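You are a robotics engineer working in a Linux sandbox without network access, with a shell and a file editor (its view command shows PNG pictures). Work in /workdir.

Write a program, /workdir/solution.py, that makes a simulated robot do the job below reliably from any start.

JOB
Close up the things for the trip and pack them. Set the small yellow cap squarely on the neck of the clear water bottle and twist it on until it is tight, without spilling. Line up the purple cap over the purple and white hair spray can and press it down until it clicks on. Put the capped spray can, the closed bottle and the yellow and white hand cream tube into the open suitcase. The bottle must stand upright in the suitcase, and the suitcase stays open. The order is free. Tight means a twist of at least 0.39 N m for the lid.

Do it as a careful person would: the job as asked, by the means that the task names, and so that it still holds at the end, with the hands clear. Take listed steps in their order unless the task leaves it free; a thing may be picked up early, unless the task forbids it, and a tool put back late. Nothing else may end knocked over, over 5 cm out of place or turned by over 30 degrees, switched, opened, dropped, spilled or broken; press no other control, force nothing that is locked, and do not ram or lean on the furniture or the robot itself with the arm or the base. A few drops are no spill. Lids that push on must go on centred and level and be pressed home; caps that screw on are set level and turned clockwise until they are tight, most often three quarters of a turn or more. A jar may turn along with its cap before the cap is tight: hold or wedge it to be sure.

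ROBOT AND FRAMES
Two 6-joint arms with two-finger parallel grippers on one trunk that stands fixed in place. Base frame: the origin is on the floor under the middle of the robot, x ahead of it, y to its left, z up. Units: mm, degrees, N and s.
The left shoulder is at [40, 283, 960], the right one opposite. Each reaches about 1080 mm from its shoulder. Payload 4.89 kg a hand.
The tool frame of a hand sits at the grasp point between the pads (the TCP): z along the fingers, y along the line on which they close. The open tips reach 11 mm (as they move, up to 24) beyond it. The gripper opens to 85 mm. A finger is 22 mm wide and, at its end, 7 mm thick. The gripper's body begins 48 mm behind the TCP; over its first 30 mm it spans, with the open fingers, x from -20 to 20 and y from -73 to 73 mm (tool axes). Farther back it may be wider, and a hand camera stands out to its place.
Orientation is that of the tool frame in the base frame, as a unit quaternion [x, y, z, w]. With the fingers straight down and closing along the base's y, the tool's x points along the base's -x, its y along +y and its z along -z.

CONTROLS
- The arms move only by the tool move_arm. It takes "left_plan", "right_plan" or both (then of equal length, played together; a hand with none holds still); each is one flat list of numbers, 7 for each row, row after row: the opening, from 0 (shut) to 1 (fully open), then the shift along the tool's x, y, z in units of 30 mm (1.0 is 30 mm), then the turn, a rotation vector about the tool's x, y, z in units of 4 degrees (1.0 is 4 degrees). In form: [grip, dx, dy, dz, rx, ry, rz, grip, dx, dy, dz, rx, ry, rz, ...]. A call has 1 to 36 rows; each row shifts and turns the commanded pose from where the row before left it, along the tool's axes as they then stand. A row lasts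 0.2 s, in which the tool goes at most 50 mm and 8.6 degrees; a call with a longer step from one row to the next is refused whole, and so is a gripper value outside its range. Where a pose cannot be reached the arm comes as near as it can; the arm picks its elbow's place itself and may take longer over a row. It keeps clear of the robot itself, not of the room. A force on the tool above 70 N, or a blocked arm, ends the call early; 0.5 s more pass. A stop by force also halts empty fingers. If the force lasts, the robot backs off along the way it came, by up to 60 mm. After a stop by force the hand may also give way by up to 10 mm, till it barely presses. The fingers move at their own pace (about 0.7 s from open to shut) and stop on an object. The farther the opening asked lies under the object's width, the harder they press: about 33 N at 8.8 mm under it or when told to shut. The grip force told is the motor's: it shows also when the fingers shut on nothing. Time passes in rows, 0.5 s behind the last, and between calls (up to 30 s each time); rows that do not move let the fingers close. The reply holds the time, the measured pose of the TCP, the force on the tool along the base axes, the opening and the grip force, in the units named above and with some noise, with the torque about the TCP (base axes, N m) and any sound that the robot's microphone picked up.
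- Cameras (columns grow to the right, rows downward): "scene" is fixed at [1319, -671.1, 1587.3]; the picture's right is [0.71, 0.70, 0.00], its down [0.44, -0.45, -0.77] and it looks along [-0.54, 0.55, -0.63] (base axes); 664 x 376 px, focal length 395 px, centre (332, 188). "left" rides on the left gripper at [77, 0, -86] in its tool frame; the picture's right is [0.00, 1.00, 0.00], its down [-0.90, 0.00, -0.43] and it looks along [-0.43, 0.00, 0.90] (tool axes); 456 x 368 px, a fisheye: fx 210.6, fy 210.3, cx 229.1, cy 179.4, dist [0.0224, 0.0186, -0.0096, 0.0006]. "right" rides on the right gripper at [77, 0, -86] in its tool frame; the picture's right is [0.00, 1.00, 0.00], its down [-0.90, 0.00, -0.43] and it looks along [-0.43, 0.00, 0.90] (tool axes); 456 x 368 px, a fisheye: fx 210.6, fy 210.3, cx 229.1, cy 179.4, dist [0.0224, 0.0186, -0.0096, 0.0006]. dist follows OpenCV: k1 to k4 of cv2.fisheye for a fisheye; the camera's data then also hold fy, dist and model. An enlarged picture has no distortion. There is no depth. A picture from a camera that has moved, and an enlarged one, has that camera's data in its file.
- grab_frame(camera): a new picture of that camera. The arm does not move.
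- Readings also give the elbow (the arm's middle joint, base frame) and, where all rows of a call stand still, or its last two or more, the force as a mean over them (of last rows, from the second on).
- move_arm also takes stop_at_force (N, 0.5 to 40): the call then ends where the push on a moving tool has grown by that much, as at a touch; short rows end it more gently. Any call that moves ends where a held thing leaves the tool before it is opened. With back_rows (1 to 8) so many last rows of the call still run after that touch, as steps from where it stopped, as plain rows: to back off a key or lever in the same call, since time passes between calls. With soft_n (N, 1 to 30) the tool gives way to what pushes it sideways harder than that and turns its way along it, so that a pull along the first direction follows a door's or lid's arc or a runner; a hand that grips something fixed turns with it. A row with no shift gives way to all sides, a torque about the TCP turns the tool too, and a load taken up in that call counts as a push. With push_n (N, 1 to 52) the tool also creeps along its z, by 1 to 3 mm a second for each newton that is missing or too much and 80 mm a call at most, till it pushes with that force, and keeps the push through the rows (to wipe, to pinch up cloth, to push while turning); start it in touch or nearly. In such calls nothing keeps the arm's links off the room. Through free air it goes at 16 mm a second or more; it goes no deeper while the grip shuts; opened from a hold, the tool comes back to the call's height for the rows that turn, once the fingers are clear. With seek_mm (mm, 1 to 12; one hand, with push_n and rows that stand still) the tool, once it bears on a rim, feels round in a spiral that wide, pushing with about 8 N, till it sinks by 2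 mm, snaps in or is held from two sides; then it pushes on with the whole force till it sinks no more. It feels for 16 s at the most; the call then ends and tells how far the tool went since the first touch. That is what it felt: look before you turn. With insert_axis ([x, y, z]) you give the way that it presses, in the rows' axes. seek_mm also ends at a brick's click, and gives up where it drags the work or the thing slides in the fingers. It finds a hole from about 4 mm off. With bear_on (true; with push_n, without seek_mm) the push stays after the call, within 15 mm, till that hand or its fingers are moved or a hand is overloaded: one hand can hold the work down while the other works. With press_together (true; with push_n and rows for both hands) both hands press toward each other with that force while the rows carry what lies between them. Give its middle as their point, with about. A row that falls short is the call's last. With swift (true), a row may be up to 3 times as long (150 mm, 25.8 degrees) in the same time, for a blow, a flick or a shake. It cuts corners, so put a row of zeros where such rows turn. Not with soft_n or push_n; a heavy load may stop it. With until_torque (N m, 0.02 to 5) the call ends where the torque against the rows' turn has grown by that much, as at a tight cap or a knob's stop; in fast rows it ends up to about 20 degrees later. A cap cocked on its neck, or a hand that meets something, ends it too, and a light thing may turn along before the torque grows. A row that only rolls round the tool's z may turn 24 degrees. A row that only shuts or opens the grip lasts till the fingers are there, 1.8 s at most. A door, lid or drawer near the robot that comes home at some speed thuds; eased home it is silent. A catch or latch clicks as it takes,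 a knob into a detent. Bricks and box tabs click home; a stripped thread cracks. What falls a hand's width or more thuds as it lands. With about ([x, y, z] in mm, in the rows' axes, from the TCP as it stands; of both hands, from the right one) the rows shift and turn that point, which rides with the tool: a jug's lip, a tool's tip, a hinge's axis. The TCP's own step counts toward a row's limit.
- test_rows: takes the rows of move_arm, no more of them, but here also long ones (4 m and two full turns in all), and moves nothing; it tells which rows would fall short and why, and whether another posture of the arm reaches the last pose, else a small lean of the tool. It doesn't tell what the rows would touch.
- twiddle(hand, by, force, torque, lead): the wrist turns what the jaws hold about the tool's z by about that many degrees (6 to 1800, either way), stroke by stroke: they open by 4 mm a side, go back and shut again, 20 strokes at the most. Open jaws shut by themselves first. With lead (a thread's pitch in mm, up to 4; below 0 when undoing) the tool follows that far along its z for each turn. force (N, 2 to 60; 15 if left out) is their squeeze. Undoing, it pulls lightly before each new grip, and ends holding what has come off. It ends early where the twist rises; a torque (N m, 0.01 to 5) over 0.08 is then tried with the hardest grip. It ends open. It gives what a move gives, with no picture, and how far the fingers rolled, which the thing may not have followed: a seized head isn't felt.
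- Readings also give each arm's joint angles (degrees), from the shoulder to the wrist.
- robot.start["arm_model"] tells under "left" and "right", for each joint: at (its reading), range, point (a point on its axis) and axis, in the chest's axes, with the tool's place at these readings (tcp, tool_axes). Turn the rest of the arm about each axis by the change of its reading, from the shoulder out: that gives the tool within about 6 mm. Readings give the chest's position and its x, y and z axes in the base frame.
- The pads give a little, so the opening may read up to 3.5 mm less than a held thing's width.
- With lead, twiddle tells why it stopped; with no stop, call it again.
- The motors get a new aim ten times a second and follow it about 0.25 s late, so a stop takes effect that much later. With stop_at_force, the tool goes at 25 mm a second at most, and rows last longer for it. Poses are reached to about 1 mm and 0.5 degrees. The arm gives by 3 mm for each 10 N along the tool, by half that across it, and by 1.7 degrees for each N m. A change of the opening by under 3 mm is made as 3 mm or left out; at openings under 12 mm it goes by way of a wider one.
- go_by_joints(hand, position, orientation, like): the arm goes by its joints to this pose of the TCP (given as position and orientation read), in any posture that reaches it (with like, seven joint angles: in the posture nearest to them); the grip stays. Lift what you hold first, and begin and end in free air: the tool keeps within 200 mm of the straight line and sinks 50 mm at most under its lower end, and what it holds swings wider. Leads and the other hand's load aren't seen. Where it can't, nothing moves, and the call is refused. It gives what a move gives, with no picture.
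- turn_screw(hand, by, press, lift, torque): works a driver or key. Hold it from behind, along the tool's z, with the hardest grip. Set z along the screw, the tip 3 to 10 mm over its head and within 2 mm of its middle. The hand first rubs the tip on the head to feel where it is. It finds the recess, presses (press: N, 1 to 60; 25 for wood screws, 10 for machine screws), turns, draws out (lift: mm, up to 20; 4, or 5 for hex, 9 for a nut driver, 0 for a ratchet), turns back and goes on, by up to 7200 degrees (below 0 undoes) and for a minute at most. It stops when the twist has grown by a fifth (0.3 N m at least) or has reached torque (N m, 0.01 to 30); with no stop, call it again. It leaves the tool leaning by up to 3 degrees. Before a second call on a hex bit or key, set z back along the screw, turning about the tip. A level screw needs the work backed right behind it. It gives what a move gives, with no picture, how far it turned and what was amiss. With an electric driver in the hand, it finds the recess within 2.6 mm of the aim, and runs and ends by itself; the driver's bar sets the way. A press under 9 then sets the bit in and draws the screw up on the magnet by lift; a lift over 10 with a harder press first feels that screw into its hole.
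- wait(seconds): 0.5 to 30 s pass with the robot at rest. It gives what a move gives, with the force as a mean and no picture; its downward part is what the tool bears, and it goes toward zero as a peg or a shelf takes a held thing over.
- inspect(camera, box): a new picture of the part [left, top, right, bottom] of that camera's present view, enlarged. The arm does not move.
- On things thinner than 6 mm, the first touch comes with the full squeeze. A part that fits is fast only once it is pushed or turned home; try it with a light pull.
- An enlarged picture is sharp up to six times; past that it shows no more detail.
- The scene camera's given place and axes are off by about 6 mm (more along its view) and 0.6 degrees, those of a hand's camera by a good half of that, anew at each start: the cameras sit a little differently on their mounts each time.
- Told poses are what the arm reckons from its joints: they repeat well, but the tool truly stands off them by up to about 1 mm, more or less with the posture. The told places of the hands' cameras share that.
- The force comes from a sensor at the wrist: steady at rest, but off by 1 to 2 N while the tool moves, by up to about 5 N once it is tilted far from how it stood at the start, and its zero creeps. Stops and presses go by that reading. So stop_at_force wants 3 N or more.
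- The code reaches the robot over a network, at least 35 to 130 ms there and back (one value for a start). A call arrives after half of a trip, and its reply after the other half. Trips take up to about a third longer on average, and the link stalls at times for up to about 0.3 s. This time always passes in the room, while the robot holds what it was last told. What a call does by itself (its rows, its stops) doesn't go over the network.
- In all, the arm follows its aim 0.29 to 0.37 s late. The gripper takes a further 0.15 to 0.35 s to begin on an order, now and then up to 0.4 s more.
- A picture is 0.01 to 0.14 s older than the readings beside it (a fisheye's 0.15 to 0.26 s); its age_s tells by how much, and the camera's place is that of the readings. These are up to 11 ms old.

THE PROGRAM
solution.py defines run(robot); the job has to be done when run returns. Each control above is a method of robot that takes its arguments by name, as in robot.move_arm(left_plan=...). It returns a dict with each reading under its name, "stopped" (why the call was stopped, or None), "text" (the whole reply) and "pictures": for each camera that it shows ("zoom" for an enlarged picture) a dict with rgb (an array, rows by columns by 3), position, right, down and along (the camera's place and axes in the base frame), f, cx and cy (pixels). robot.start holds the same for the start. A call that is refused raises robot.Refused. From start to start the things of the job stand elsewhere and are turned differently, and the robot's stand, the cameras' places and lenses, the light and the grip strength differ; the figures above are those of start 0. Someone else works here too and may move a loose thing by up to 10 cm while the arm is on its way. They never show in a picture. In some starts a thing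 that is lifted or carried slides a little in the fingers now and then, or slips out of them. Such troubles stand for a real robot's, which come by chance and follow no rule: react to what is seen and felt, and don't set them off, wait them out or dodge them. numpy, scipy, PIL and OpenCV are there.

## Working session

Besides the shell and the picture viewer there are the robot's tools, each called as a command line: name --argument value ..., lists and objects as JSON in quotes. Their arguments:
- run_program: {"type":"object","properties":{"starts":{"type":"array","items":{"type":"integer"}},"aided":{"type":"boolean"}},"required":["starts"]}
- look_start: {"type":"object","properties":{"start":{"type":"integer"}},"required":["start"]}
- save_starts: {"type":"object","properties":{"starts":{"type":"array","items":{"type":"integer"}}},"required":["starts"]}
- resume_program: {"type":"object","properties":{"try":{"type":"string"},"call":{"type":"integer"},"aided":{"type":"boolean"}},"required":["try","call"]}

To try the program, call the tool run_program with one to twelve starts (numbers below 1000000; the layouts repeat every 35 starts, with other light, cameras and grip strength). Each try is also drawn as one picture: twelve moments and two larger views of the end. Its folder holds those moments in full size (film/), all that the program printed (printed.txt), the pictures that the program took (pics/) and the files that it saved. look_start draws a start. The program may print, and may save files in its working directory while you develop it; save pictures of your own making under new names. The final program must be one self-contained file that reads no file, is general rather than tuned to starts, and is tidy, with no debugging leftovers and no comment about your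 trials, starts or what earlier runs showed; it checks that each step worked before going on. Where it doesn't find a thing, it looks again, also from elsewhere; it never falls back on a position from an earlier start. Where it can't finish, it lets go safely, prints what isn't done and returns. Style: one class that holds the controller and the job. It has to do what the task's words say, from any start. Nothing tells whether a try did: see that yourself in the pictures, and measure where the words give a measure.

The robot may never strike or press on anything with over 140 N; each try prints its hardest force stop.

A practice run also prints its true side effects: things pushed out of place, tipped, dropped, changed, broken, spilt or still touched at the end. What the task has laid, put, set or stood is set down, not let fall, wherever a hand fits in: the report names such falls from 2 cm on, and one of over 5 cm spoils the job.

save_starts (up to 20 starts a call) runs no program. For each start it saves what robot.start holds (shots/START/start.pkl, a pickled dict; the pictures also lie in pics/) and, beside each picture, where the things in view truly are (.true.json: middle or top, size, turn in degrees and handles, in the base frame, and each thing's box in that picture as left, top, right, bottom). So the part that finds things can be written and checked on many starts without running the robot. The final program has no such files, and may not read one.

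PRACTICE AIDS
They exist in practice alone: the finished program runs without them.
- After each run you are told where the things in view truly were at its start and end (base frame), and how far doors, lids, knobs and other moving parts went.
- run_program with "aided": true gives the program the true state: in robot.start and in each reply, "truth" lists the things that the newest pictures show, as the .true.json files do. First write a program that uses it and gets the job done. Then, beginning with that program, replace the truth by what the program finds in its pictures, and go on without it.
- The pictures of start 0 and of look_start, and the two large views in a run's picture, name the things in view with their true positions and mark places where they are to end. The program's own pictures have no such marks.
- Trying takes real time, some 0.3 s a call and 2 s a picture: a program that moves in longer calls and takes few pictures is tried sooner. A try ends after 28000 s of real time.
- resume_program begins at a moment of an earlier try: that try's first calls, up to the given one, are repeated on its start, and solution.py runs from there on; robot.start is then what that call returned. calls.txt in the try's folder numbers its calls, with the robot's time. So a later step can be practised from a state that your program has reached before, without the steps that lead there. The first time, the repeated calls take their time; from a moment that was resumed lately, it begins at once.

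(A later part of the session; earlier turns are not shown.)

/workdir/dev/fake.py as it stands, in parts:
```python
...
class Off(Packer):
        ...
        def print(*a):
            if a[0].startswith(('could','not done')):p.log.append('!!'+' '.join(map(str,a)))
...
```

```bash
cd /workdir; cat src/a_head.py src/b_motion.py
```

```text
"""Close the water bottle and the spray can, then pack them and the hand cream into the suitcase.

Lengths are in mm, angles in degrees, all in the base frame.  The jaws always close along a level
line, so a pose of a hand is five numbers: x, y, z, heading and tilt.  With tilt 0 the fingers point
straight down; a positive tilt swings their tips toward the heading.
"""
import heapq
from types import SimpleNamespace as Record

import cv2
import numpy as np
from scipy.spatial.transform import Rotation

SIDE = {"left": -1, "right": 1}
UP = np.array([0.0, 0.0, 1.0])
TABLE = 780.0          # height of the table's top
STAND_FRONT = 200.0    # hands and wrists stay ahead of the robot's own stand
MARGIN = 10.0          # least gap between an arm and anything it is not meant to touch
OPEN = 85.0            # widest opening of the jaws
BACK_OFF = 80.0        # length of the straight way in to a grasp, and out of it
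TIGHT = 0.55           # twist given to the bottle's lid (N m); the job asks for 0.39

# The suitcase in its own frame: x from the hasps to the hinge, y along the hinge, z above the table.
CASE = Record(inner=np.array([159.0, 244.0]), outer=np.array([165.0, 250.0]), floor=6.0, rim=125.0,
              hinge=168.0, lid_length=340.0, lid_depth=62.0, lid_angle=102.0)

# Each thing as a stack of cylinders (from, to, radius) along its axis, measured from its foot.
SHAPES = {
    "lid": [(0, 13, 16)],
    "cap": [(0, 43, 24)],
    "bottle": [(0, 140, 32), (140, 165, 28), (165, 190, 21), (190, 217, 16)],
    "can": [(0, 123, 24), (123, 166, 24)],
    "tube": [(0, 70, 22), (70, 140, 26)],
    "wash bag": [(0, 225, 52)],
    "iron": [(0, 250, 62)],
}
LID_ON_THREAD = 206.5  # height of the lid's lower edge on the bottle where the thread begins
NECK_TOP = 213.0
CAP_SEATED = 122.5     # height of the cap's lower edge on the can once it is home
BUTTON_TOP = 158.0

# Ways to take a thing: height of the pinch on its axis, how far the pinch lies beyond the TCP,
# its width there, and the tilts of the hand while the thing is upright.  The best come first.
GRASPS = {
    "lid": [(7.5, 17, 32, (0,)), (12, 17, 32, (25, -25))],
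    "cap": [(30, 13, 48, (0,)), (30, 11, 48, (30, -30, 45))],
    "closed bottle": [(208, 9, 32, (50, 40, 60, -50, 25, 0))],
    "bottle": [(92, 5, 64, (62, 72, 55))],
    "closed can": [(108, 10, 48, (55, 62)), (143, 10, 48, (50, 40, 60, -50, 25, 0))],
    "can": [(98, 10, 48, (55, 65, -55))],
    "tube": [(116, 10, 10, (50, 40, 60, -50, 25, 0))],
}
LYING_GRASPS = {
    "lid": [(6.5, 15, 32, (45, -45))],
    "cap": [(22, 10, 48, (50, -50))],
    "bottle": [(92, 5, 64, (62, -62, 72))],
    "can": [(85, 8, 48, (60, -60, 70))],
    "tube": [(60, 12, 42, (62, -62, 70))],
}


def wrap(angle):
    return (angle + 180.0) % 360.0 - 180.0


def unit(vector):
    return vector / (np.linalg.norm(vector, axis=-1, keepdims=True) + 1e-9)


def level(heading):
    """Level unit vectors at these headings."""
    angle = np.radians(heading)
    return np.stack([np.cos(angle), np.sin(angle), np.zeros_like(angle)], -1)


def bearing(vector):
    return np.degrees(np.arctan2(vector[..., 1], vector[..., 0]))


def tool_axes(poses):
    """The tool's x, y and z axes at these poses."""
    ahead, tilt = level(poses[..., 3]), np.radians(poses[..., 4:5])
    return (-np.cos(tilt) * ahead - np.sin(tilt) * UP, level(poses[..., 3] + 90.0),
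            np.sin(tilt) * ahead - np.cos(tilt) * UP)


def shifted(poses, offset):
    moved = np.array(poses, float)
    moved[..., :3] += offset
    return moved


def backed_off(poses, distance=BACK_OFF):
    return shifted(poses, -distance * tool_axes(poses)[2])


def grid(*ranges):
    return np.stack(np.meshgrid(*ranges, indexing="ij"), -1).reshape(-1, len(ranges))


def tip_reach(width):
    """How far the finger tips reach beyond the TCP at this opening."""
    return np.interp(width, [0, 32, 48, 60, 85], [23.5, 23.2, 21.0, 18.7, 10.5])


class Packer:
    """Controller and job.  A step that goes wrong raises RuntimeError; the job then looks again."""

    def __init__(self, robot):
        self.robot = robot
        self.reading = robot.start
        self.random = np.random.default_rng(0)
        self.links = {hand: self.measure_links(hand) for hand in SIDE}
        self.pose = {hand: self.measured_pose(hand) for hand in SIDE}
        self.opening = {hand: OPEN for hand in SIDE}
        self.load = {hand: None for hand in SIDE}
        self.camera_shift = {hand: np.zeros(3) for hand in SIDE}
        self.things = {}
        self.case = None
        self.bare_table = np.zeros((0, 3))
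        self.closed = set()

    # ------------------------------------------------------------------ the arms and the room

    def measure_links(self, hand):
        model = self.robot.start["arm_model"][hand]
        points, axes = np.array(model["point"]), np.array(model["axis"])

        def apart(first, second):
            return np.linalg.norm(np.cross(points[second] - points[first], axes[second]))

        return Record(base=points[0] + self.robot.start["chest position"], upper=apart(1, 3),
                      fore=apart(3, 4), wrist=apart(5, 6), offset=abs((points[5] - points[0]) @ axes[1]),
                      tool=abs((model["tcp"] - points[5]) @ axes[6]),
                      limits=np.delete(model["range"], 2, axis=0))

    def measured(self, hand):
        return (np.array(self.reading[hand + "_position"], float),
                Rotation.from_quat(self.reading[hand + "_orientation"]))

    def measured_pose(self, hand):
        position, rotation = self.measured(hand)
        _, y, z = rotation.as_matrix().T
        heading = self.unwound(hand, position, bearing(y) - 90.0)
        return np.array([*position, heading, np.degrees(np.arctan2(z @ level(heading), -z[2]))])

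    def facing(self, hand, positions):
        """Heading of the arm's own plane when its wrist is over these places."""
        links = self.links[hand]
        way = positions[..., :3] - links.base
        radius = np.maximum(np.hypot(way[..., 0], way[..., 1]), links.offset)
        return bearing(way) - SIDE[hand] * np.degrees(np.arcsin(links.offset / radius))

    def unwound(self, hand, positions, headings):
        """The same headings, written so that the wrist need not pass its stop between them."""
        facing = self.facing(hand, positions)
        return facing + wrap(headings - facing)

    def hand_balls(self, width):
        """Balls (x, y, z, radius) that fill the hand, in the tool frame; the first four are the pads."""
        half, tip = width / 2, tip_reach(width)
        finger = [(half + 3, tip - 11, 11), (half + 6, tip - 30, 12), (half + 12, tip - 50, 16),
                  (0.8 * half + 20, tip - 72, 20), (0.8 * half + 18, tip - 92, 20), (20, -70, 22)]
        balls = [(0, side * y, z, radius) for y, z, radius in finger for side in (-1, 1)]
        balls += [(0, 0, z, 42) for z in (-112, -145, -178, -210, -242, -266)]
        return np.array(balls + [(80, 0, -95, 21), (55, 0, -112, 18), (-48, 0, -106, 23)], float)

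    def posture(self, hand, poses, width):
        """Inverse kinematics: joint angles, room left to the limits, and balls that fill hand and arm."""
        links, side = self.links[hand], SIDE[hand]
        x, y, z = tool_axes(poses)
        wrist = poses[:, :3] - links.tool * z
        facing = self.facing(hand, wrist)
        ahead, inward = level(facing), side * level(facing + 90.0)
        stub = unit(np.cross(z, side * inward))
        way = wrist - links.wrist * stub - links.base
        out, high = (way * ahead).sum(-1), way[:, 2]
        reach = np.hypot(out, high)
        elbow = np.arccos(np.clip((reach ** 2 - links.upper ** 2 - links.fore ** 2)
                                  / (2 * links.upper * links.fore), -1, 1))
        shoulder = np.arctan2(out, high) - np.arctan2(links.fore * np.sin(elbow),
                                                      links.upper + links.fore * np.cos(elbow))
        pitch = shoulder + elbow + np.arctan2(stub[:, 2], (stub * ahead).sum(-1))
        swing = np.arccos((z * inward).sum(-1))
        roll = side * np.arctan2((np.cross(x, stub) * z).sum(-1), -(stub * x).sum(-1))
        joints = np.column_stack([side * facing, np.degrees([shoulder, elbow, pitch, swing, roll]).T])
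        room = np.minimum(joints - links.limits[:, 0], links.limits[:, 1] - joints).min(1) * 2
        room = np.minimum(room, links.upper + links.fore + 3 - reach)

        knee = links.base + links.upper * (np.sin(shoulder)[:, None] * ahead + np.cos(shoulder)[:, None] * UP)
        end = links.base + out[:, None] * ahead + high[:, None] * UP
        arm = [(end + links.offset * inward + k * stub, 46) for k in (-20, 20, 55)]
        arm += [(end + k * inward, 47) for k in (-20, 25, 75)]
        arm += [(knee + k * (end - knee), 46) for k in np.linspace(0.14, 0.86, 6)]
        arm += [(knee + k * inward, 62) for k in (0, 75, 150)]
        arm += [(links.base + k * (knee - links.base) + 138 * inward, 58) for k in np.linspace(0, 0.85, 6)]
        balls = self.hand_balls(width)
        centres = np.concatenate([self.carried(poses, balls), np.stack([c for c, _ in arm], 1)], 1)
        return joints, room, centres, np.r_[balls[:, 3], [radius for _, radius in arm]]

    def carried(self, poses, points):
        """Where points of the tool frame are at these poses."""
        return poses[:, None, :3] + points[:, :3] @ np.stack(tool_axes(poses), 1)

    def case_axes(self):
        return np.array([level(self.case.yaw), level(self.case.yaw + 90.0), UP])

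    def to_case(self, points):
        return (points - self.case.centre) @ self.case_axes().T

    def in_case(self, thing):
        middle = self.to_case(thing.foot + thing.axis * self.length(thing) / 2)
        return bool((np.abs(middle[:2]) < CASE.inner).all())

    def length(self, thing):
        return SHAPES[thing.name][-1][1]

    def gap_to_case(self, points):
        def box(local, centre, half):
            over = np.abs(local - centre) - half
            return np.linalg.norm(np.maximum(over, 0), axis=-1) + np.minimum(over.max(-1), 0)

        local = self.to_case(points)
        (deep, wide), rim = CASE.outer, CASE.rim / 2
        lean = np.radians(CASE.lid_angle - 90.0)
        lid_axes = np.array([[np.cos(lean), 0, -np.sin(lean)], [0, 1, 0], [np.sin(lean), 0, np.cos(lean)]])
        lid = np.array([CASE.lid_depth / 2, 0, CASE.lid_length / 2])
        mirrored = np.abs(local)
        return np.min([box(mirrored, (deep - 3, 0, rim), (4, wide, rim)),
                       box(mirrored, (0, wide - 3, rim), (deep, 4, rim)),
                       box(local, (-deep - 28, 160, 95), (30, 20, 14)),
                       box(local, (-deep - 28, -160, 95), (30, 20, 14)),
                       box(local, (-deep - 22, 0, 60), (24, 72, 14)),
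                       box((local - (CASE.hinge, 0, CASE.rim)) @ lid_axes.T, lid, lid + (2, wide, 4))], 0)

    def gap_to_thing(self, points, thing):
        way = points - thing.foot
        along = way @ thing.axis
        aside = np.linalg.norm(way - along[..., None] * thing.axis, axis=-1)
        return np.min([np.hypot(np.maximum(aside - radius, 0),
                                np.maximum(np.maximum(low - along, along - high), 0))
                       for low, high, radius in SHAPES[thing.name]], 0)

    def obstacles(self, *but):
        held = [load.name for load in self.load.values() if load]
        return [thing for name, thing in self.things.items() if name not in held and name not in but]

    def gap_to_room(self, points, *but):
        gaps = [self.gap_to_thing(points, thing) for thing in self.obstacles(*but)]
        if "iron" in self.things:
            gaps.append(self.gap_to_thing(points - 45 * UP, self.things["iron"]))
        if self.case:
            gaps.append(self.gap_to_case(points))
        return np.min(gaps, 0) if gaps else np.full(points.shape[:-1], np.inf)

    def clearance(self, hand, poses, width, load=None, target=None, other=None):
        """Least gap at each pose, to the room, the robot itself and the limits of the joints.

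        The pads may touch the thing named by target; other is the other hand's (pose, opening).
        """
        poses = np.atleast_2d(poses)
        _, room, centres, radii = self.posture(hand, poses, width)
        in_hand = len(self.hand_balls(width))
        over_table = centres[..., 2] - TABLE - radii
        gaps = [room, over_table[:, 4:].min(1), over_table[:, :4].min(1) + 40,
                centres[:, :in_hand + 6, 0].min(1) - STAND_FRONT]
        own = np.linalg.norm(centres[:, :in_hand, None] - centres[:, None, in_hand + 6:], axis=-1)
        gaps.append((own - radii[:in_hand, None] - radii[in_hand + 6:]).min((1, 2)))
        if target in self.things and not load:
            gaps.append((self.gap_to_thing(centres[:, 4:in_hand], self.things[target])
                         - radii[4:in_hand]).min(1) * 3 + MARGIN + 3)
        if load:
            centres = np.concatenate([centres, self.carried(poses, load.balls)], 1)
            radii = np.r_[radii, load.balls[:, 3]]
        gaps.append((self.gap_to_room(centres, target, load and load.name) - radii).min(1))
        mate = self.mate(hand)
        pose, opening = other or (self.pose[mate], self.opening[mate])
        _, _, theirs, their_radii = self.posture(mate, pose[None], opening)
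        squares = (centres ** 2).sum(-1)[..., None] + (theirs[0] ** 2).sum(-1) - 2 * centres @ theirs[0].T
        gaps.append((np.sqrt(np.maximum(squares, 0)) - radii[:, None] - their_radii).min((1, 2)) - MARGIN)
        return np.min(gaps, 0)

    def mate(self, hand):
        return "left" if hand == "right" else "right"

    # ------------------------------------------------------------------ moving

    def between(self, start, goal):
        change = goal - start
        count = 2 + int(max(np.linalg.norm(change[:3]) / 15, np.abs(change[3:]).max() / 6))
        return np.linspace(start, goal, count)

    def route(self, hand, start, goal, width, load=None, target=None):
        """Corner poses of a free way from start to goal, or None.  Empty hands keep high."""
        nodes = [start, goal]
        for end in (start, goal):
            toward_base = unit((self.links[hand].base - end[:3]) * (1, 1, 0))
            for rise in (40, 90, 140, 200, 270, 350):
                nodes += [shifted(end, rise * UP + back * toward_base) for back in (0, 70, 180)]
        for share in self.random.uniform(0, 1, 70):
            node = shifted(start + share * (goal - start), self.random.uniform((-220, -220, 0), (90, 220, 260)))
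            node[3] += self.random.uniform(-30, 30)
            nodes.append(node)
        nodes = np.array(nodes)
        gaps = self.clearance(hand, nodes, width, load, target)
        if gaps[1] < 0:
            return None
        usable = np.r_[True, True, gaps[2:] >= MARGIN]
        nodes, gaps = nodes[usable], gaps[usable]

        change = nodes[:, None] - nodes
        across = np.hypot(change[..., 0], change[..., 1]) + 1.5 * np.abs(change[..., 3:]).sum(-1)
        low = np.clip((TABLE + 270 - np.minimum(nodes[:, None, 2], nodes[:, 2])) / 50, 0, 3)
        cost = np.hypot(across * (1 + (0 if load else low)), change[..., 2]) + 25
        queue, done = [(0.0, 0.0, True, [0])], set()
        for _ in range(1500):
            if not queue:
                break
            estimate, spent, checked, path = heapq.heappop(queue)
            last = path[-1]
            if last in done:
                continue
            if not checked:
                poses = self.between(nodes[path[-2]], nodes[last])
                along = self.clearance(hand, poses, width, load, target)
                jump = np.abs(np.diff(self.posture(hand, poses, width)[0], axis=0)).max()
                if along.min() >= min(MARGIN, gaps[path[-2]] - 2, gaps[last] - 2) and jump < 40:
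                    tightness = 4.0 * np.maximum(30 - along, 0).sum()
                    heapq.heappush(queue, (estimate + tightness, spent + tightness, True, path))
                continue
            if last == 1:
                return nodes[path[1:]]
            done.add(last)
            for following in set(range(len(nodes))) - done:
                total = spent + cost[last, following]
                left = np.linalg.norm(change[following, 1, :3])
                heapq.heappush(queue, (total + left, total, False, path + [following]))
        return None

    def send(self, hand, rows, **options):
        """Play rows of (shift in mm, turn in degrees); tells why the arm stopped early, if it did."""
        heard = ""
        for first in range(0, len(rows), 36):
            plan = [float(value) for row in rows[first:first + 36]
                    for value in (self.opening[hand] / OPEN, *np.divide(row, (30, 30, 30, 4, 4, 4)))]
            self.reading = self.robot.move_arm(**{hand + "_plan": plan}, **options)
            heard += self.reading["text"]
            if self.reading["stopped"]:
                break
        self.pose[hand] = self.measured_pose(hand)
        return Record(stopped=self.reading["stopped"], text=heard)

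    def rows_through(self, hand, poses):
        position, rotation = self.measured(hand)
        rows = []
        for pose in poses:
            following = Rotation.from_matrix(np.column_stack(tool_axes(pose)))
            rows.append([*rotation.inv().apply(pose[:3] - position),
                         *(rotation.inv() * following).as_rotvec(degrees=True)])
            position, rotation = pose[:3], following
        return rows

    def move(self, hand, corners, pace=None):
        """Go through these poses in straight lines, easing in and out of each; pace is in mm a row."""
        pace = pace or (26 if self.load[hand] else 44)
        poses, start = [], self.pose[hand]
        for goal in np.atleast_2d(corners):
            change = goal - start
            rolling = abs(start[4]) + abs(goal[4]) < 1 and np.linalg.norm(change[:3]) < 2
            rows = max(np.linalg.norm(change[:3]) / pace, np.hypot(*change[3:]) / (18 if rolling else 7))
            ramp = 4 if self.load[hand] else 2
            count = int(np.ceil(rows + min(ramp - 1, rows)))
            steps = np.minimum(np.minimum(np.arange(count) + 1, count - np.arange(count)), ramp)
            poses += list(start + np.cumsum(steps)[:, None] / steps.sum() * change)
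            start = goal
        stopped = self.send(hand, self.rows_through(hand, poses)).stopped
        if stopped:
            raise RuntimeError(f"the {hand} arm stopped: {stopped}")
        if np.abs(self.pose[hand] - start).max() > 6:
            raise RuntimeError(f"the {hand} arm fell short")
        self.pose[hand] = np.array(start)

    def travel(self, hand, goal, target=None):
        for _ in range(3):
            corners = self.route(hand, self.pose[hand], goal, self.opening[hand], self.load[hand], target)
            if corners is not None:
                return self.move(hand, corners)
        raise RuntimeError(f"no free way for the {hand} arm")

    def settle(self, hand, goal):
        """Come to a pose within a fraction of a millimetre."""
        self.move(hand, goal, pace=15)
        for _ in range(3):
            if np.linalg.norm(self.measured(hand)[0] - goal[:3]) < 0.45:
                break
            self.move(hand, goal)

    def lower(self, hand, distance, force=4.0, pace=2.0):
        """Go straight down until something bears; tells whether something did."""
        count = int(np.ceil(distance / pace))
        step = self.measured(hand)[1].inv().apply(-UP * distance / count)
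        result = self.send(hand, [[*step, 0, 0, 0]] * count, stop_at_force=force)
        if result.stopped and "as much as was asked" not in result.stopped:
            raise RuntimeError(f"the {hand} arm stopped: {result.stopped}")
        return result

    def set_jaws(self, hand, width):
        """Ask for an opening; tells the opening reached."""
        pose = self.pose[hand]
        self.opening[hand] = float(np.clip(width, 0, OPEN))
        self.send(hand, [[0] * 6])
        self.pose[hand] = pose
        return self.reading[hand + "_gripper_width"]

    def rest_pose(self, hand):
        return np.array([470.0, -SIDE[hand] * 400.0, TABLE + 420, SIDE[hand] * 22.0, 28.0])

    def rest(self, hand):
        if np.abs(self.pose[hand] - self.rest_pose(hand)).max() > 5:
            self.travel(hand, self.rest_pose(hand))
```

```bash
cd /workdir; cat src/d_skills.py
```

```text
    # ------------------------------------------------------------------ choosing grasps

    def upright(self, thing):
        return thing.axis[2] > 0.9

    def grasps(self, thing):
        if self.upright(thing):
            ways = GRASPS[("closed " if thing.name in self.closed else "") + thing.name]
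        else:
            ways = LYING_GRASPS[thing.name]
        return [Record(name=thing.name, height=height, depth=depth, width=width, tilt=tilt,
                       opening=min(OPEN, max(width + 30, 56)))
                for height, depth, width, tilts in ways for tilt in tilts]

    def as_load(self, grasp):
        """The held thing as balls in the tool frame."""
        lean = np.radians(grasp.tilt)
        axis = np.array([-np.sin(lean), 0, -np.cos(lean)])
        balls = [(*((0, 0, grasp.depth) + (height - grasp.height) * axis), 1.1 * radius)
                 for low, high, radius in SHAPES[grasp.name]
                 for height in np.arange(low + min(radius, high - low) / 2, high, 0.8 * radius)]
        return Record(name=grasp.name, grasp=grasp, balls=np.array(balls))

    def grasp_poses(self, hand, grasp, feet, headings, axis=UP):
        """Poses that hold a thing with its foot at these places, one for each foot and heading."""
        feet, headings = np.atleast_2d(feet), np.atleast_1d(headings).astype(float)
        pinch = np.repeat(feet + grasp.height * axis, len(headings), axis=0)
        headings = self.unwound(hand, pinch, np.tile(headings, len(feet)))
        pitch = np.degrees(np.arctan2(level(headings) @ axis, axis[2]))
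        poses = np.column_stack([pinch, headings, wrap(grasp.tilt - pitch)])
        return backed_off(poses, grasp.depth)

    def pick_headings(self, thing):
        if not self.upright(thing):
            return bearing(thing.axis) + np.array([0.0, 180.0])
        if thing.name == "tube":
            return thing.yaw + np.array([0.0, 180.0, -14.0, 14.0, 166.0, 194.0])
        return np.arange(-180.0, 180.0, 12.0)

    def ranked(self, hand, poses, gaps, least, liking=0.0):
        """The poses with enough room, the roomiest and least twisted first."""
        merit = np.minimum(gaps, 35) - 0.04 * np.abs(poses[:, 3] - self.facing(hand, poses)) + liking
        order = np.argsort(-merit)
        return poses[order[gaps[order] >= least]]

    def pick_poses(self, hand, thing, grasp, least=MARGIN, other=None):
        poses = self.grasp_poses(hand, grasp, thing.foot, self.pick_headings(thing), thing.axis)
        gaps = [self.clearance(hand, backed_off(poses, back), grasp.opening, None, thing.name, other)
                for back in (0, BACK_OFF / 2, BACK_OFF)]
        gaps.append(self.clearance(hand, shifted(poses, 30 * UP), grasp.width, self.as_load(grasp), None, other))
        askew = np.abs(wrap(2 * (poses[:, 3] - thing.yaw))) / 6 if thing.name == "tube" else 0.0
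        gaps = np.where(np.abs(poses[:, 4]) <= 75, np.min(gaps, 0), -1)
        return self.ranked(hand, poses, gaps, least, -askew)

    def place_poses(self, hand, grasp, spots, least=MARGIN, rise=30.0):
        poses = self.grasp_poses(hand, grasp, spots, np.arange(-180.0, 180.0, 12.0))
        for height in (0, rise):
            poses = poses[self.posture(hand, shifted(poses, height * UP), grasp.width)[1] >= least]
        if not len(poses):
            return poses
        load, let_go = self.as_load(grasp), Record(name=grasp.name, balls=np.zeros((0, 4)))
        gaps = np.full(len(poses), np.inf)
        for height, back, held in ((0, 0, load), (0, BACK_OFF, let_go), (0, BACK_OFF / 2, let_go),
                                   (rise / 2, 0, load), (rise, 0, load)):
            gaps = np.minimum(gaps, self.clearance(hand, shifted(backed_off(poses, back), height * UP),
                                                   grasp.opening, held))
            poses, gaps = poses[gaps >= least], gaps[gaps >= least]
            if not len(poses):
                return poses
        return self.ranked(hand, poses, gaps, least, -0.02 * poses[:, 1])

    def foot_at(self, grasp, pose):
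        """Where the foot of a thing held upright in this way is."""
        return backed_off(pose, -grasp.depth)[:3] - grasp.height * UP

    def case_spots(self, thing):
        half = CASE.inner - max(radius for _, _, radius in SHAPES[thing.name]) - 26
        spots = grid(np.linspace(-half[0], half[0], 9), np.linspace(-half[1], half[1], 11), [CASE.floor])
        return self.case.centre + spots @ self.case_axes()

    def table_spots(self, thing, near):
        """Bare places on the table with room for the thing, the nearest first."""
        radius = max(radius for _, _, radius in SHAPES[thing.name])
        gaps = np.min([self.gap_to_room(self.bare_table + height * UP, thing.name) for height in (10, 90)], 0)
        outside = (np.abs(self.to_case(self.bare_table)[:, :2]) > CASE.outer).any(1)
        spots = self.bare_table[outside & (gaps > radius + 35)]
        return spots[np.argsort(np.linalg.norm(spots - near, axis=1))]

    def supposing(self, thing, foot, yaw, test):
        """What test answers with the thing standing there."""
        self.things[thing.name] = Record(name=thing.name, foot=foot, axis=UP, yaw=yaw)
        try:
            return test(self.things[thing.name])
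        finally:
            self.things[thing.name] = thing

    def joined(self, hand, grasp, picks, places):
        """A plan from one of the best pick poses to one of the best place poses, or None."""
        for pick, place in zip(list(picks[:1]) * 2 + list(picks[1:3]), places[::max(1, len(places) // 12)]):
            if self.route(hand, shifted(pick, 30 * UP), shifted(place, 30 * UP), grasp.width,
                          self.as_load(grasp)) is not None:
                return Record(hand=hand, grasp=grasp, pick=pick, place=place)
        return None

    def plan_packing(self, thing, leasts=(24, 16, MARGIN), known=None):
        """One hand's way to take the thing into the suitcase, or None.  known keeps the place poses."""
        known = {} if known is None else known
        for least in leasts:
            for grasp in self.grasps(thing):
                for hand in ("right", "left"):
                    key = (hand, grasp.height, grasp.tilt, least)
                    if key in known and not len(known[key]):
                        continue
                    picks = self.pick_poses(hand, thing, grasp, least)
                    if len(picks) and key not in known:
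                        known[key] = self.place_poses(hand, grasp, self.case_spots(thing), least, CASE.rim + 30)
                    plan = len(picks) and self.joined(hand, grasp, picks, known[key])
                    if plan:
                        return plan
        return None

    def plan_shift(self, thing, wanted, near=None):
        """A way to stand the thing on a place of the table that wanted accepts, or None."""
        sliding = thing.name == "bottle" and thing.name not in self.closed and self.upright(thing)
        spots = self.table_spots(thing, thing.foot if near is None else near)[:90]
        verdicts = {}
        for least in (20, MARGIN):
            ways = [(hand, grasp, self.pick_poses(hand, thing, grasp, least))
                    for grasp in self.grasps(thing) for hand in SIDE]
            ways = [way for way in ways if len(way[2])][:5]
            for index, spot in enumerate(spots):
                for hand, grasp, picks in ways:
                    if verdicts.get((index, 0)) is False and thing.name != "tube":
                        break
                    for place in self.place_poses(hand, grasp, spot, least)[:4]:
                        key = (index, round(place[3]) % 180 if thing.name == "tube" else 0)
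                        if key not in verdicts:
                            verdicts[key] = bool(self.supposing(thing, spot, place[3], wanted))
                        if not verdicts[key]:
                            continue
                        plan = (self.slid if sliding else self.joined)(hand, grasp, picks, [place])
                        if plan:
                            return plan
        return None

    def slid(self, hand, grasp, picks, places):
        """Like joined, but straight and just over the table, so that the open bottle cannot fall."""
        for pick in picks[:6]:
            poses = shifted(self.between(pick, places[0]), 4 * UP)
            if self.clearance(hand, poses, grasp.width, self.as_load(grasp)).min() >= MARGIN:
                return Record(hand=hand, grasp=grasp, pick=pick, place=places[0], sliding=True)
        return None

    # ------------------------------------------------------------------ taking and setting down

    def close_in(self, hand, thing, grasp, pose):
        """Bring the open jaws round the thing, looking at it once more on the way."""
        self.set_jaws(hand, grasp.opening)
        self.travel(hand, backed_off(pose))
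        yaw = thing.yaw
        self.sight(hand, thing)
        heading = pose[3] + wrap(2 * (thing.yaw - yaw)) / 2
        pose = self.grasp_poses(hand, grasp, thing.foot, heading, thing.axis)[0]
        if self.clearance(hand, self.between(backed_off(pose), pose), grasp.opening, None, thing.name).min() < 3:
            raise RuntimeError(f"no room to take the {thing.name}")
        self.move(hand, [backed_off(pose, BACK_OFF - 10), pose], pace=16)

    def clasp(self, hand, grasp):
        width = self.set_jaws(hand, 0)
        if not max(grasp.width - 9, 1.5) < width < grasp.width + 9:
            raise RuntimeError(f"the jaws missed the {grasp.name}")
        self.load[hand] = self.as_load(grasp)

    def check_hold(self, hand):
        grasp = self.load[hand].grasp
        if self.reading[hand + "_gripper_width"] < max(grasp.width - 12, 1.0):
            raise RuntimeError(f"the {grasp.name} slipped out")

    def let_go(self, hand):
        """Open the jaws and draw them off the thing."""
        grasp, self.load[hand] = self.load[hand].grasp, None
        self.set_jaws(hand, grasp.opening)
        self.move(hand, backed_off(self.pose[hand]), pace=18)

    def carry_out(self, thing, plan):
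        hand, grasp = plan.hand, plan.grasp
        self.close_in(hand, thing, grasp, plan.pick)
        self.clasp(hand, grasp)
        rise = 4 if hasattr(plan, "sliding") else 30
        self.move(hand, shifted(self.pose[hand], rise * UP), pace=8)
        self.check_hold(hand)
        if hasattr(plan, "sliding"):
            self.move(hand, shifted(plan.place, rise * UP), pace=10)
        else:
            self.travel(hand, shifted(plan.place, rise * UP))
        self.check_hold(hand)
        if not self.lower(hand, rise + 15).stopped:
            raise RuntimeError(f"found nothing to stand the {thing.name} on")
        thing.foot, thing.axis, thing.yaw = self.foot_at(grasp, plan.place), UP, plan.place[3]
        self.let_go(hand)
        self.sight(hand, thing)
        self.rest(hand)

    def shift(self, thing, wanted, near=None):
        plan = self.plan_shift(thing, wanted, near)
        if plan is None:
            raise RuntimeError(f"found no way to move the {thing.name} to a better place")
        print(f"moving the {thing.name} to a better place")
        self.carry_out(thing, plan)

    # ------------------------------------------------------------------ putting caps on

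    def half_turn(self, hand, pose, width, load, target, other):
        """A pose half a turn from this one with a free sweep between them, or None."""
        for turn in sorted((180, -180), key=lambda turn: abs(pose[3] + turn - self.facing(hand, pose))):
            poses = self.between(pose, pose + (0, 0, 0, turn, 0))
            if (abs(poses[-1, 3] - self.facing(hand, pose)) < 170
                    and self.clearance(hand, poses, width, load, target, other).min() >= MARGIN + 4):
                return poses[-1]
        return None

    def plan_fetch(self, hand, cover, other=None):
        """How to take a cap from straight above: the grasp, its pose and two opposite looks; or None."""
        if not self.upright(cover):
            return None
        grasp = self.grasps(cover)[0]
        for pose in self.pick_poses(hand, cover, grasp, MARGIN + 2, other)[:10]:
            for rise in (BACK_OFF, 130, 180, 240):
                hover = shifted(pose, rise * UP)
                opposite = self.half_turn(hand, hover, grasp.opening, None, None, other)
                way_down = self.between(hover, pose)
                if (opposite is not None and
                        self.clearance(hand, way_down, grasp.opening, None, cover.name, other).min() >= MARGIN):
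                    return Record(hand=hand, grasp=grasp, pose=pose, hover=hover, opposite=opposite)
        return None

    def fetch(self, cover, plan):
        """Take a cap centred in the jaws; tells how far its lower edge lies under the TCP."""
        hand, grasp = plan.hand, plan.grasp
        self.set_jaws(hand, grasp.opening)
        self.travel(hand, plan.opposite)
        self.pinpoint(hand, cover, plan.hover)
        pose = self.grasp_poses(hand, grasp, cover.foot, plan.pose[3])[0]
        self.move(hand, [[*pose[:2], *plan.hover[2:]], shifted(pose, 45 * UP)])
        place = cover.foot
        if self.sight(hand, cover) > 4:
            raise RuntimeError(f"the {cover.name} has been moved")
        cover.foot = place
        self.settle(hand, pose)
        self.clasp(hand, grasp)
        overhang = self.measured(hand)[0][2] - TABLE
        self.move(hand, shifted(self.pose[hand], 45 * UP), pace=12)
        self.check_hold(hand)
        return overhang

    def plan_approach(self, hand, body, cover, seat, top, other=None, sweep=0.0):
        """How to come down on the body with the cap in hand, with two opposite looks first; or None.

        seat and top are the heights of the cap's edge when home and of the body's highest part;
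        sweep is the turn about the tool that must be free once the cap is down.
        """
        grasp = self.grasps(Record(name=cover, axis=UP))[0]
        load = self.as_load(grasp)
        facing = self.facing(hand, body.foot)
        headings = facing + (np.array([sweep / 2]) if sweep else np.array([80.0, -80, 30, -30, 130, -130]))
        for pose in self.grasp_poses(hand, grasp, body.foot + seat * UP, headings):
            turned = self.between(pose, pose - (0, 0, 0, sweep, 0))
            if self.clearance(hand, turned, grasp.opening, load, body.name, other).min() < MARGIN + 2:
                continue
            for gap in (50, 35):
                hover = shifted(pose, (top - seat + gap) * UP)
                opposite = self.half_turn(hand, hover, grasp.width, load, body.name, other)
                if opposite is not None:
                    return Record(hand=hand, hover=hover, opposite=opposite)
        return None

    def line_up(self, body, plan, height):
        """Bring the held cap exactly over the body, with the TCP at this height."""
        self.travel(plan.hand, plan.opposite)
        self.check_hold(plan.hand)
        self.pinpoint(plan.hand, body, plan.hover)
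        self.settle(plan.hand, np.array([*body.foot[:2], height, plan.hover[3], 0.0]))
        self.check_hold(plan.hand)

    def plan_screwing(self, bottle):
        """A hold for the left hand that leaves the right one room to fetch the lid and turn it."""
        if not self.upright(bottle):
            return None
        far = (self.rest_pose("left"), OPEN)
        if not self.plan_approach("right", bottle, "lid", LID_ON_THREAD, NECK_TOP, far, 320):
            return None
        for grasp in self.grasps(bottle):
            for pose in self.pick_poses("left", bottle, grasp, MARGIN + 4)[:4]:
                other = (pose, grasp.width)
                approach = self.plan_approach("right", bottle, "lid", LID_ON_THREAD, NECK_TOP, other, 320)
                fetch = approach and self.plan_fetch("right", self.things["lid"], other)
                if fetch:
                    return Record(grasp=grasp, hold=pose, fetch=fetch, approach=approach)
        return None

    def twist(self):
        """The twist with which the right hand turns clockwise."""
        return self.reading["right_ft_torque"][2]

    def roll_room(self):
        return self.links["right"].limits[5, 1] - 8 - self.reading["right_joint angles"][6]

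    def regrip(self, turn):
        """Let go of the lid, turn back and take it anew."""
        pose = self.pose["right"]
        self.set_jaws("right", 46)
        self.settle("right", pose + (0, 0, 0, turn, 0))
        if self.set_jaws("right", 0) < 26:
            raise RuntimeError("lost the lid on the bottle")

    def screw_down(self):
        """Turn the lid clockwise until it is tight; tells how far it turned."""
        zero, turned = self.twist(), 0.0
        while self.twist() - zero < 0.25:
            if turned > 1200:
                raise RuntimeError("the lid turns without getting tight")
            if self.roll_room() < 40:
                self.regrip(280)
            start = self.reading["right_joint angles"][6]
            self.send("right", [[0, 0, 0, 0, 0, 8]] * int(min(self.roll_room() - 8, 280) // 8),
                      push_n=10, until_torque=0.25)
            turned += self.reading["right_joint angles"][6] - start
        for _ in range(25):
            if self.twist() - zero >= TIGHT:
                return turned
            if self.roll_room() < 4:
                self.regrip(120)
            self.send("right", [[0, 0, 0, 0, 0, 3], [0] * 6], push_n=20)
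        raise RuntimeError("the lid does not get tight")

    def close_bottle(self):
        bottle, lid = self.things["bottle"], self.things["lid"]
        plan = self.plan_screwing(bottle)
        if plan is None:
            shift = self.plan_shift(lid, lambda _: self.plan_screwing(bottle)) if self.can_screw(bottle) else None
            if shift:
                return self.carry_out(lid, shift)
            return self.shift(bottle, self.plan_screwing)
        self.close_in("left", bottle, plan.grasp, plan.hold)
        self.clasp("left", plan.grasp)
        self.load["left"].balls = np.zeros((0, 4))
        self.load["left"].name = None
        overhang = self.fetch(lid, plan.fetch)
        self.line_up(bottle, plan.approach, TABLE + NECK_TOP + overhang + 6)
        self.lower("right", 20, force=5)
        edge = self.pose["right"][2] - overhang - TABLE
        print("lid rests at", edge)
        if abs(edge - LID_ON_THREAD) > 3:
            raise RuntimeError("the lid does not sit on the neck")
        turned = self.screw_down()
        print(f"lid tight after {turned:.0f} degrees, twist {self.twist():.2f} N m", self.pose["right"][2] - overhang - TABLE)
        self.closed.add("bottle")
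        del self.things["lid"]
        self.let_go("right")
        self.rest("right")
        self.let_go("left")
        self.rest("left")

    def can_screw(self, bottle):
        lid = self.things["lid"]
        return self.supposing(lid, np.array([500.0, -300.0, TABLE]), 0.0, lambda _: self.plan_screwing(bottle))

    def plan_capping(self, can):
        for hand in SIDE:
            approach = self.upright(can) and self.plan_approach(hand, can, "cap", CAP_SEATED, BUTTON_TOP)
            fetch = approach and self.plan_fetch(hand, self.things["cap"])
            if fetch:
                return Record(hand=hand, fetch=fetch, approach=approach)
        return None

    def press_home(self, hand, travel, force):
        """Push down until the cap snaps on or the force is reached; tells whether it snapped."""
        return "snap" in self.lower(hand, travel, force, pace=1.5).text

    def cap_can(self):
        can, cap = self.things["can"], self.things["cap"]
        plan = self.plan_capping(can)
        if plan is None:
            if any(self.plan_fetch(hand, cap) for hand in SIDE):
                return self.shift(can, self.plan_capping)
            return self.shift(cap, lambda cap: any(self.plan_fetch(hand, cap) for hand in SIDE))
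        hand = plan.hand
        overhang = self.fetch(cap, plan.fetch)
        self.line_up(can, plan.approach, TABLE + BUTTON_TOP + overhang + 5)
        self.lower(hand, BUTTON_TOP - CAP_SEATED + 12, force=5, pace=3)
        edge = self.pose[hand][2] - overhang - TABLE
        print("cap rests at", edge)
        if edge > CAP_SEATED + 7:
            raise RuntimeError("the cap does not go over the can")
        snapped = self.press_home(hand, 8, 16)
        self.let_go(hand)
        if not snapped:
            self.set_jaws(hand, 12)
            self.move(hand, [*self.pose[hand][:2], TABLE + CAP_SEATED + self.length(cap) + 34, self.pose[hand][3], 0])
            self.lower(hand, 16)
            for force in (25, 40):
                snapped = snapped or self.press_home(hand, 20, force)
            self.move(hand, shifted(self.pose[hand], 50 * UP), pace=18)
        if not snapped:
            raise RuntimeError("the cap did not click")
        self.closed.add("can")
        del self.things["cap"]
        self.rest(hand)

    # ------------------------------------------------------------------ the job

    def pack(self, name):
        thing = self.things[name]
        plan = self.plan_packing(thing) if self.upright(thing) or name != "bottle" else None
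        if plan:
            return self.carry_out(thing, plan)
        known = {}
        front = self.case.centre * (0.7, 0, 1)
        return self.shift(thing, lambda there: self.plan_packing(there, (16,), known), front)

    def packed(self, name):
        thing = self.things[name]
        return self.in_case(thing) and (name != "bottle" or self.upright(thing))

    def open_steps(self):
        """What is left to do: (its wording, whether it can be begun, how it is done)."""
        steps = [("screw the lid on the bottle", True, self.close_bottle)] * ("bottle" not in self.closed)
        steps += [("press the cap on the can", True, self.cap_can)] * ("can" not in self.closed)
        return steps + [(f"pack the {name}", name == "tube" or name in self.closed, lambda name=name: self.pack(name))
                        for name in ("bottle", "can", "tube") if not self.packed(name)]

    def recover(self):
        for hand in ("right", "left"):
            self.pose[hand] = self.measured_pose(hand)
            self.load[hand] = None
            self.set_jaws(hand, OPEN)
            self.move(hand, backed_off(self.pose[hand], 50))
            self.rest(hand)

    def run(self):
        self.survey()
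        failures = {}
        for _ in range(30):
            steps = [step for step in self.open_steps() if step[1] and failures.get(step[0], 0) < 4]
            if not steps:
                break
            wording, _, step = min(steps, key=lambda step: failures.get(step[0], 0))
            print("next:", wording)
            try:
                step()
            except RuntimeError as trouble:
                print(f"could not {wording}: {trouble}")
                failures[wording] = failures.get(wording, 0) + 1
                self.recover()
            self.review()
        for wording, _, _ in self.open_steps():
            print("not done:", wording)


def run(robot):
    Packer(robot).run()
```

```bash
cd /workdir; for f in dev/aided.py dev/log.py dev/fake.py dev/build.sh dev/util.py dev/e5.py dev/e4.py; do echo "=== $f"; cat $f; done; nproc; free -g; python3 -c "import json;print(json.dumps(json.load(open('shots/0/pics/000_scene.true.json')),indent=0)[:3000])" 2>/dev/null | tr '\n' ' '; ls shots/0/pics
```

```text
=== dev/aided.py
class Aided(Packer):
    def true_thing(s,n):
        t=s.robot.truth[n];L={'bottle':213,'can':154,'tube':140,'lid':13,'cap':43}[n]
        if t['tilt']>10: print('TILTED',t);raise SystemExit
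        return Record(name=n,foot=np.array([*t['centre'][:2],t['foot_top_z'][0]]),axis=UP,yaw=t['yaw'])
    def review(s):
        for c in('left','right','scene'):s.robot.grab_frame(camera=c)
        for n in list(s.things):
            if n in('bottle','can','tube','lid','cap'):s.things[n]=s.true_thing(n)
    def survey(s):
        for h in SIDE:
            s.move(h,[shifted(s.pose[h],(0,0,0)),s.rest_pose(h)])
        s.review();T=s.robot.truth
        c=np.array(T['weekend case']['top'][:2]);s.case=Record(centre=np.array([*c,780.]),yaw=T['weekend case']['yaw'])
        s.things={n:s.true_thing(n) for n in('bottle','can','tube','lid','cap') if n in T}
        o=s.things['cap'].foot[:2]-(-340,230) if 'cap' in T else s.things['lid'].foot[:2]+(360,30)
        th=lambda n,xy,axis=UP,z=780:Record(name=n,foot=np.array([*xy[:2],z],float),axis=np.array(axis,float),yaw=0)
        s.things.setdefault('lid',th('lid',o+(-360,-30)));s.things.setdefault('cap',th('cap',o+(-340,230)))
        s.things['wash bag']=th('wash bag',o+(-300,-392),(0,1,0),828);s.things['iron']=th('iron',o+(-125,330),(1,0,0),825)
        g=grid(np.arange(o[0]-390,o[0]-100,35),np.arange(o[1]-200,o[1]+700,35),[780.]);s.bare_table=g[(g[:,0]<o[0]-230)|(g[:,1]<o[1]+420)]
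    def sight(s,h,t):
        s.robot.grab_frame(camera=h)
        if t.name not in s.robot.fresh: print('not fresh',t.name)
        n=s.true_thing(t.name);d=np.linalg.norm(n.foot-t.foot);t.foot=n.foot;t.yaw=n.yaw
        if d>20: raise RuntimeError(f'{t.name} moved {d}')
        return d
    def pinpoint(s,h,t,p):
        s.sight(h,t);s.move(h,p);s.sight(h,t)
    def check_hold(s,h):
        s.robot.grab_frame(camera=h);super().check_hold(h)
def run(robot):
    try: Aided(Spy(robot)).run()
    except SystemExit: robot.grab_frame(camera='scene')
    print('END')
=== dev/log.py


# ======================= development logging
import pickle, time
class Spy:
    def __init__(s,robot):
        s.robot=robot;s.start=robot.start;s.Refused=robot.Refused;s.truth={};s.n=0;s.last=robot.start;s.note(robot.start)
    def note(s,r):
        s.fresh=set()
        for t in r.get('truth',[]) or []:
            k={'water bottle':'bottle','hair spray can':'can','hand cream tube':'tube'}.get(t['name'],t['name'])
            if k=='lid' and max(t['size'])>40:k='cap'
            if k=='weekend case' and 'top' not in t:continue
            old=s.truth.get(k)
            if old and k in('bottle','can','tube','lid','cap') and (np.abs(np.subtract(old['centre'],t['centre'])).max()>2 or abs(old['tilt']-t['tilt'])>2):
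                print('      TRUTH',k,t['centre'],'yaw',t['yaw'],'tilt',t['tilt'])
            s.truth[k]=t;s.fresh.add(k)
    def __getattr__(s,name):
        f=getattr(s.robot,name)
        def call(**k):
            r=f(**k);s.n+=1
            if 'time' in r:s.last=r
            if name=='move_arm':
                h='left' if 'left_plan' in k else 'right'
                ex=[l[:150] for l in r['text'].split('\n') if not l.startswith(('time','left_','right_','chest','right joints','left joints'))]
                ex=['touch' if 'as much as was asked' in l else l for l in ex]
                o={a:b for a,b in k.items() if 'plan' not in a}
                print(f"    #{s.n} {r['time']} {h[0]} n={len(k[h+'_plan'])//7} {o or ''} p={r[h+'_position']} F={r[h+'_contact_force']} Tz={r[h+'_ft_torque'][2]} w={r[h+'_gripper_width']} g={r[h+'_grip_force']} q7={r[h+'_joint angles'][6]} {ex or ''}")
            s.note(r)
            return r
        return call
=== dev/fake.py
# offline planner test with a kinematic fake robot
import sys,json,pickle,time,numpy as np
src=''.join(open(f'src/{n}.py').read() for n in ['a_head','b_motion','d_skills'])
exec(compile(src,'sol','exec'))
def layout(s):
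    T={}
    for c in ['scene','left','right']:
        for t in json.load(open(f'shots/{s}/pics/000_{c}.true.json'))['things']: T.setdefault(t['name'],t)
    c=np.array(T['weekend case']['top'][:2]);o=np.round(c/50)*50
    if s%35==4:o=np.array([1050,-250])
    if s%35==7:o=np.array([1050,-200])
    if s%35==18:o=np.array([1000,-200])
    th=lambda n,xy,yaw=0,axis=UP,z=780:Record(name=n,foot=np.array([*xy[:2],z],float),axis=np.array(axis,float),yaw=yaw)
    things={'bottle':th('bottle',T['water bottle']['centre']),'can':th('can',T['hair spray can']['centre']),'tube':th('tube',T['hand cream tube']['centre'],T['hand cream tube']['yaw']),
      'lid':th('lid',o+(-360,-30)),'cap':th('cap',o+(-340,230)),'wash bag':th('wash bag',o+(-300,-392),0,(0,1,0),828),'iron':th('iron',o+(-125,330),0,(1,0,0),825)}
    return things,Record(centre=np.array([*c,780.]),yaw=T['weekend case']['yaw']),o
class Fake:
    def __init__(s,n):
        s.start=pickle.load(open(f'shots/{n}/start.pkl','rb'));s.r={k:v for k,v in s.start.items() if k!='pictures'};s.t=0
    def move_arm(s,**k):
        h='left' if 'left_plan' in k else 'right';rows=np.reshape(k[h+'_plan'],(-1,7))
        p=np.array(s.r[h+'_position']);R=Rotation.from_quat(s.r[h+'_orientation'])
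        for r in rows:
            assert np.linalg.norm(r[1:4])*30<=50 and (np.linalg.norm(r[4:])*4<=8.6 or (np.linalg.norm(r[4:6])<1e-9 and abs(r[6])*4<=24)),r
            p=p+R.apply(r[1:4]*30);R=R*Rotation.from_rotvec(r[4:]*4,degrees=True)
        s.t+=len(rows)*.2+.5
        s.r=dict(s.r);s.r[h+'_position']=p;s.r[h+'_orientation']=R.as_quat();s.r['stopped']=None
        return s.r
class Off(Packer):
    def survey(s):
        s.things,s.case,o=layout(s.n);g=grid(np.arange(o[0]-390,o[0]-100,35),np.arange(o[1]-200,o[1]+700,35),[780.]);s.bare_table=g[(g[:,0]<o[0]-230)|(g[:,1]<o[1]+420)]
        for h in SIDE:s.rest(h)
    def review(s):pass
    def sight(s,h,t):return 0
    def pinpoint(s,h,t,p):s.move(h,p)
    def clasp(s,h,g):s.opening[h]=0;s.load[h]=s.as_load(g)
    def check_hold(s,h):pass
    def lower(s,h,d,force=4,pace=2):
        s.move(h,shifted(s.pose[h],-UP*(12.5 if d==20 else d-15 if d in(45,19) else 40 if d>40 else 0)));return Record(stopped='x',text='snap')
    def screw_down(s):return 0
    def carry_out(s,t,p):
        s.log.append(f"{t.name}:{p.hand[0]}{p.grasp.height:.0f}/{p.grasp.tilt} h{p.pick[3]:.0f}>{p.place[3]:.0f}@{p.place[0]:.0f},{p.place[1]:.0f}");super().carry_out(t,p)
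if __name__=='__main__':
    import builtins
    for n in map(int,sys.argv[1:]):
        r=Fake(n);p=Off(r);p.n=n;p.log=[];t=time.time()
        def print(*a):
            if a[0].startswith(('could','not done')):p.log.append('!!'+' '.join(map(str,a)))
        p.run();builtins.print(n,f'cpu{time.time()-t:.0f} sim{r.t:.0f}',' | '.join(p.log),flush=True)
=== dev/build.sh
cd /workdir
case $1 in
aided) cat src/a_head.py src/b_motion.py src/d_skills.py dev/log.py dev/aided.py > solution.py;;
log) cat src/a_head.py src/b_motion.py src/c_vision.py src/d_skills.py dev/log.py dev/logrun.py > solution.py;;
final) cat src/a_head.py src/b_motion.py src/c_vision.py src/d_skills.py > solution.py;;
esac
python3 -m py_compile solution.py
=== dev/util.py
import pickle,numpy as np,cv2,sys
def project(pic,P):
    d=np.asarray(P,float)-pic['position']
    x,y,z=d@pic['right'],d@pic['down'],d@pic['along']
    if pic.get('model')=='fisheye':
        r=np.hypot(x,y)+1e-9;th=np.arctan2(r,z);k=pic['dist']
        td=th*(1+k[0]*th**2+k[1]*th**4+k[2]*th**6+k[3]*th**8)
        return np.stack([pic['cx']+pic['f']*td*x/r,pic['cy']+pic['fy']*td*y/r],-1)
    return np.stack([pic['cx']+pic['f']*x/z,pic['cy']+pic['f']*y/z],-1)
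def ortho(pic,xy,z0,z1,hw,sc,grid=10):
    d=np.array(xy)-pic['position'][:2];d/=np.linalg.norm(d);l=np.array([d[1],-d[0]])
    u,z=np.meshgrid(np.arange(-hw,hw,1/sc),np.arange(z1,z0,-1/sc))
    P=np.stack([xy[0]+u*l[0],xy[1]+u*l[1],z+780],-1)
    uv=project(pic,P).astype(np.float32)
    im=cv2.remap(pic['rgb'][...,::-1].copy(),uv[...,0],uv[...,1],cv2.INTER_CUBIC)
    ov=im.copy()
    for zz in range(int(np.ceil(z0/grid))*grid,z1,grid):
        y=int((z1-zz)*sc);cv2.line(ov,(0,y),(im.shape[1],y),(0,255,0),1);cv2.putText(im,str(zz),(0,y),0,0.4,(0,255,0));cv2.putText(ov,str(zz),(0,y),0,0.4,(0,255,0))
    for uu in range(-hw//grid*grid,hw,grid):
        x=int((uu+hw)*sc);cv2.line(ov,(x,0),(x,im.shape[0]),(0,255,0) if uu else (0,0,255),1)
    return cv2.addWeighted(im,.7,ov,.3,0)
def hcat(ims):
    h=max(i.shape[0] for i in ims)
    return np.hstack([np.pad(i,((0,h-i.shape[0]),(0,4),(0,0))) for i in ims])
def vcat(ims):
    w=max(i.shape[1] for i in ims)
    return np.vstack([np.pad(i,((0,4),(0,w-i.shape[1]),(0,0))) for i in ims])
=== dev/e5.py
def run(robot):
    p=Packer(robot)
    for h in SIDE:p.move(h,p.rest_pose(h))
    out=[];rng=np.random.default_rng(1)
    while len(out)<900:
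        h=('left','right')[len(out)%2]
        g=np.array([rng.uniform(400,1050),rng.uniform(-500,500),rng.uniform(800,1350),0,rng.uniform(-65,75)])
        g[3]=p.facing(h,g)+rng.uniform(-165,165)
        if p.clearance(h,p.between(p.pose[h],g),85).min()<3:continue
        rows=p.rows_through(h,np.linspace(p.pose[h],g,9)[1:])
        r=robot.test_rows(**{h+'_plan':[float(v) for row in rows for v in (1,*np.divide(row,(30,30,30,4,4,4)))]})
        out.append((h,p.pose[h],g,r['text']))
    pickle.dump(out,open('probe.pkl','wb'))
=== dev/e4.py
def run(robot):
    b=B(robot)
    pics=[dict(p) for p in robot.start['pictures'].values()]
    def two(pl,pr):
        a=b.rows('left',*pl);c=b.rows('right',*pr);n=max(len(a),len(c))
        a+=[[1,0,0,0,0,0,0]]*(n-len(a));c+=[[1,0,0,0,0,0,0]]*(n-len(c))
        b.note(robot.move_arm(left_plan=[float(v) for r in a for v in r],right_plan=[float(v) for r in c for v in r]))
    out=[]
    def shot(cam,box=None):
        r=b.note(robot.grab_frame(camera=cam) if box is None else robot.inspect(camera=cam,box=box))
        out.append((cam,dict(r['pictures'][cam if box is None else 'zoom']),{k:v for k,v in b.last.items() if k not in('pictures','truth')}))
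    two(([480,380,1220],ori(-25,30)),([480,-380,1220],ori(20,30)))
    for c in('left','right'):
        shot(c);shot(c,[60,20,250,210]);shot(c,[210,20,400,210])
    shot('scene')
    two(([500,140,1160],ori(5,28)),([500,-140,1160],ori(-5,28)))
    for c in('left','right'):
        shot(c);shot(c,[60,20,250,210]);shot(c,[210,20,400,210])
    pickle.dump((out,b.truth),open('survey.pkl','wb'))
2
               total        used        free      shared  buff/cache   available
Mem:               3           0           3           0           0           3
Swap:              0           0           0
{ "time_s": 0.0, "things": [ { "name": "water bottle", "centre": [ 717.0, -141.0, 886.0 ], "size": [ 64.0, 64.0, 213.0 ], "yaw": 151.0, "tilt": 0, "foot_top_z": [ 780.0, 993.0 ], "box": [ 302, 163, 326, 233 ] }, { "name": "hair spray can", "centre": [ 696.0, 76.0, 857.0 ], "size": [ 48.0, 48.0, 154.0 ], "yaw": -143.0, "tilt": 0, "foot_top_z": [ 780.0, 934.0 ], "box": [ 352, 149, 369, 193 ] }, { "name": "weekend case", "top": [ 1100.0, -250.0, 786.0 ], "size": [ 318.0, 488.0 ], "yaw": 0.0 }, { "name": "hand cream tube", "centre": [ 755.0, 448.0, 850.0 ], "size": [ 62.0, 40.0, 140.0 ], "yaw": -97.0, "tilt": 0, "foot_top_z": [ 780.0, 920.0 ], "box": [ 435, 113, 453, 153 ] }, { "name": "hair spray button", "centre": [ 696.0, 76.0, 931.0 ], "handles": [ [ 696.0, 76.0, 938.0 ] ], "moves": "slides", "axis": [ 0.0, 0.0, -1.0 ], "now": -0.0, "shut_open": [ 0.0, 3.0 ], "box": [ 359, 146, 366, 153 ] }, { "name": "lid", "centre": [ 740.0, -280.0, 786.0 ], "size": [ 32.0, 32.0, 13.0 ], "yaw": 0.0, "tilt": 0, "foot_top_z": [ 780.0, 793.0 ], "box": [ 276, 250, 288, 262 ] } ] } 000_left.json
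000_left.png
000_left.true.json
000_right.json
000_right.png
000_right.true.json
000_scene.json
000_scene.png
000_scene.true.json
```

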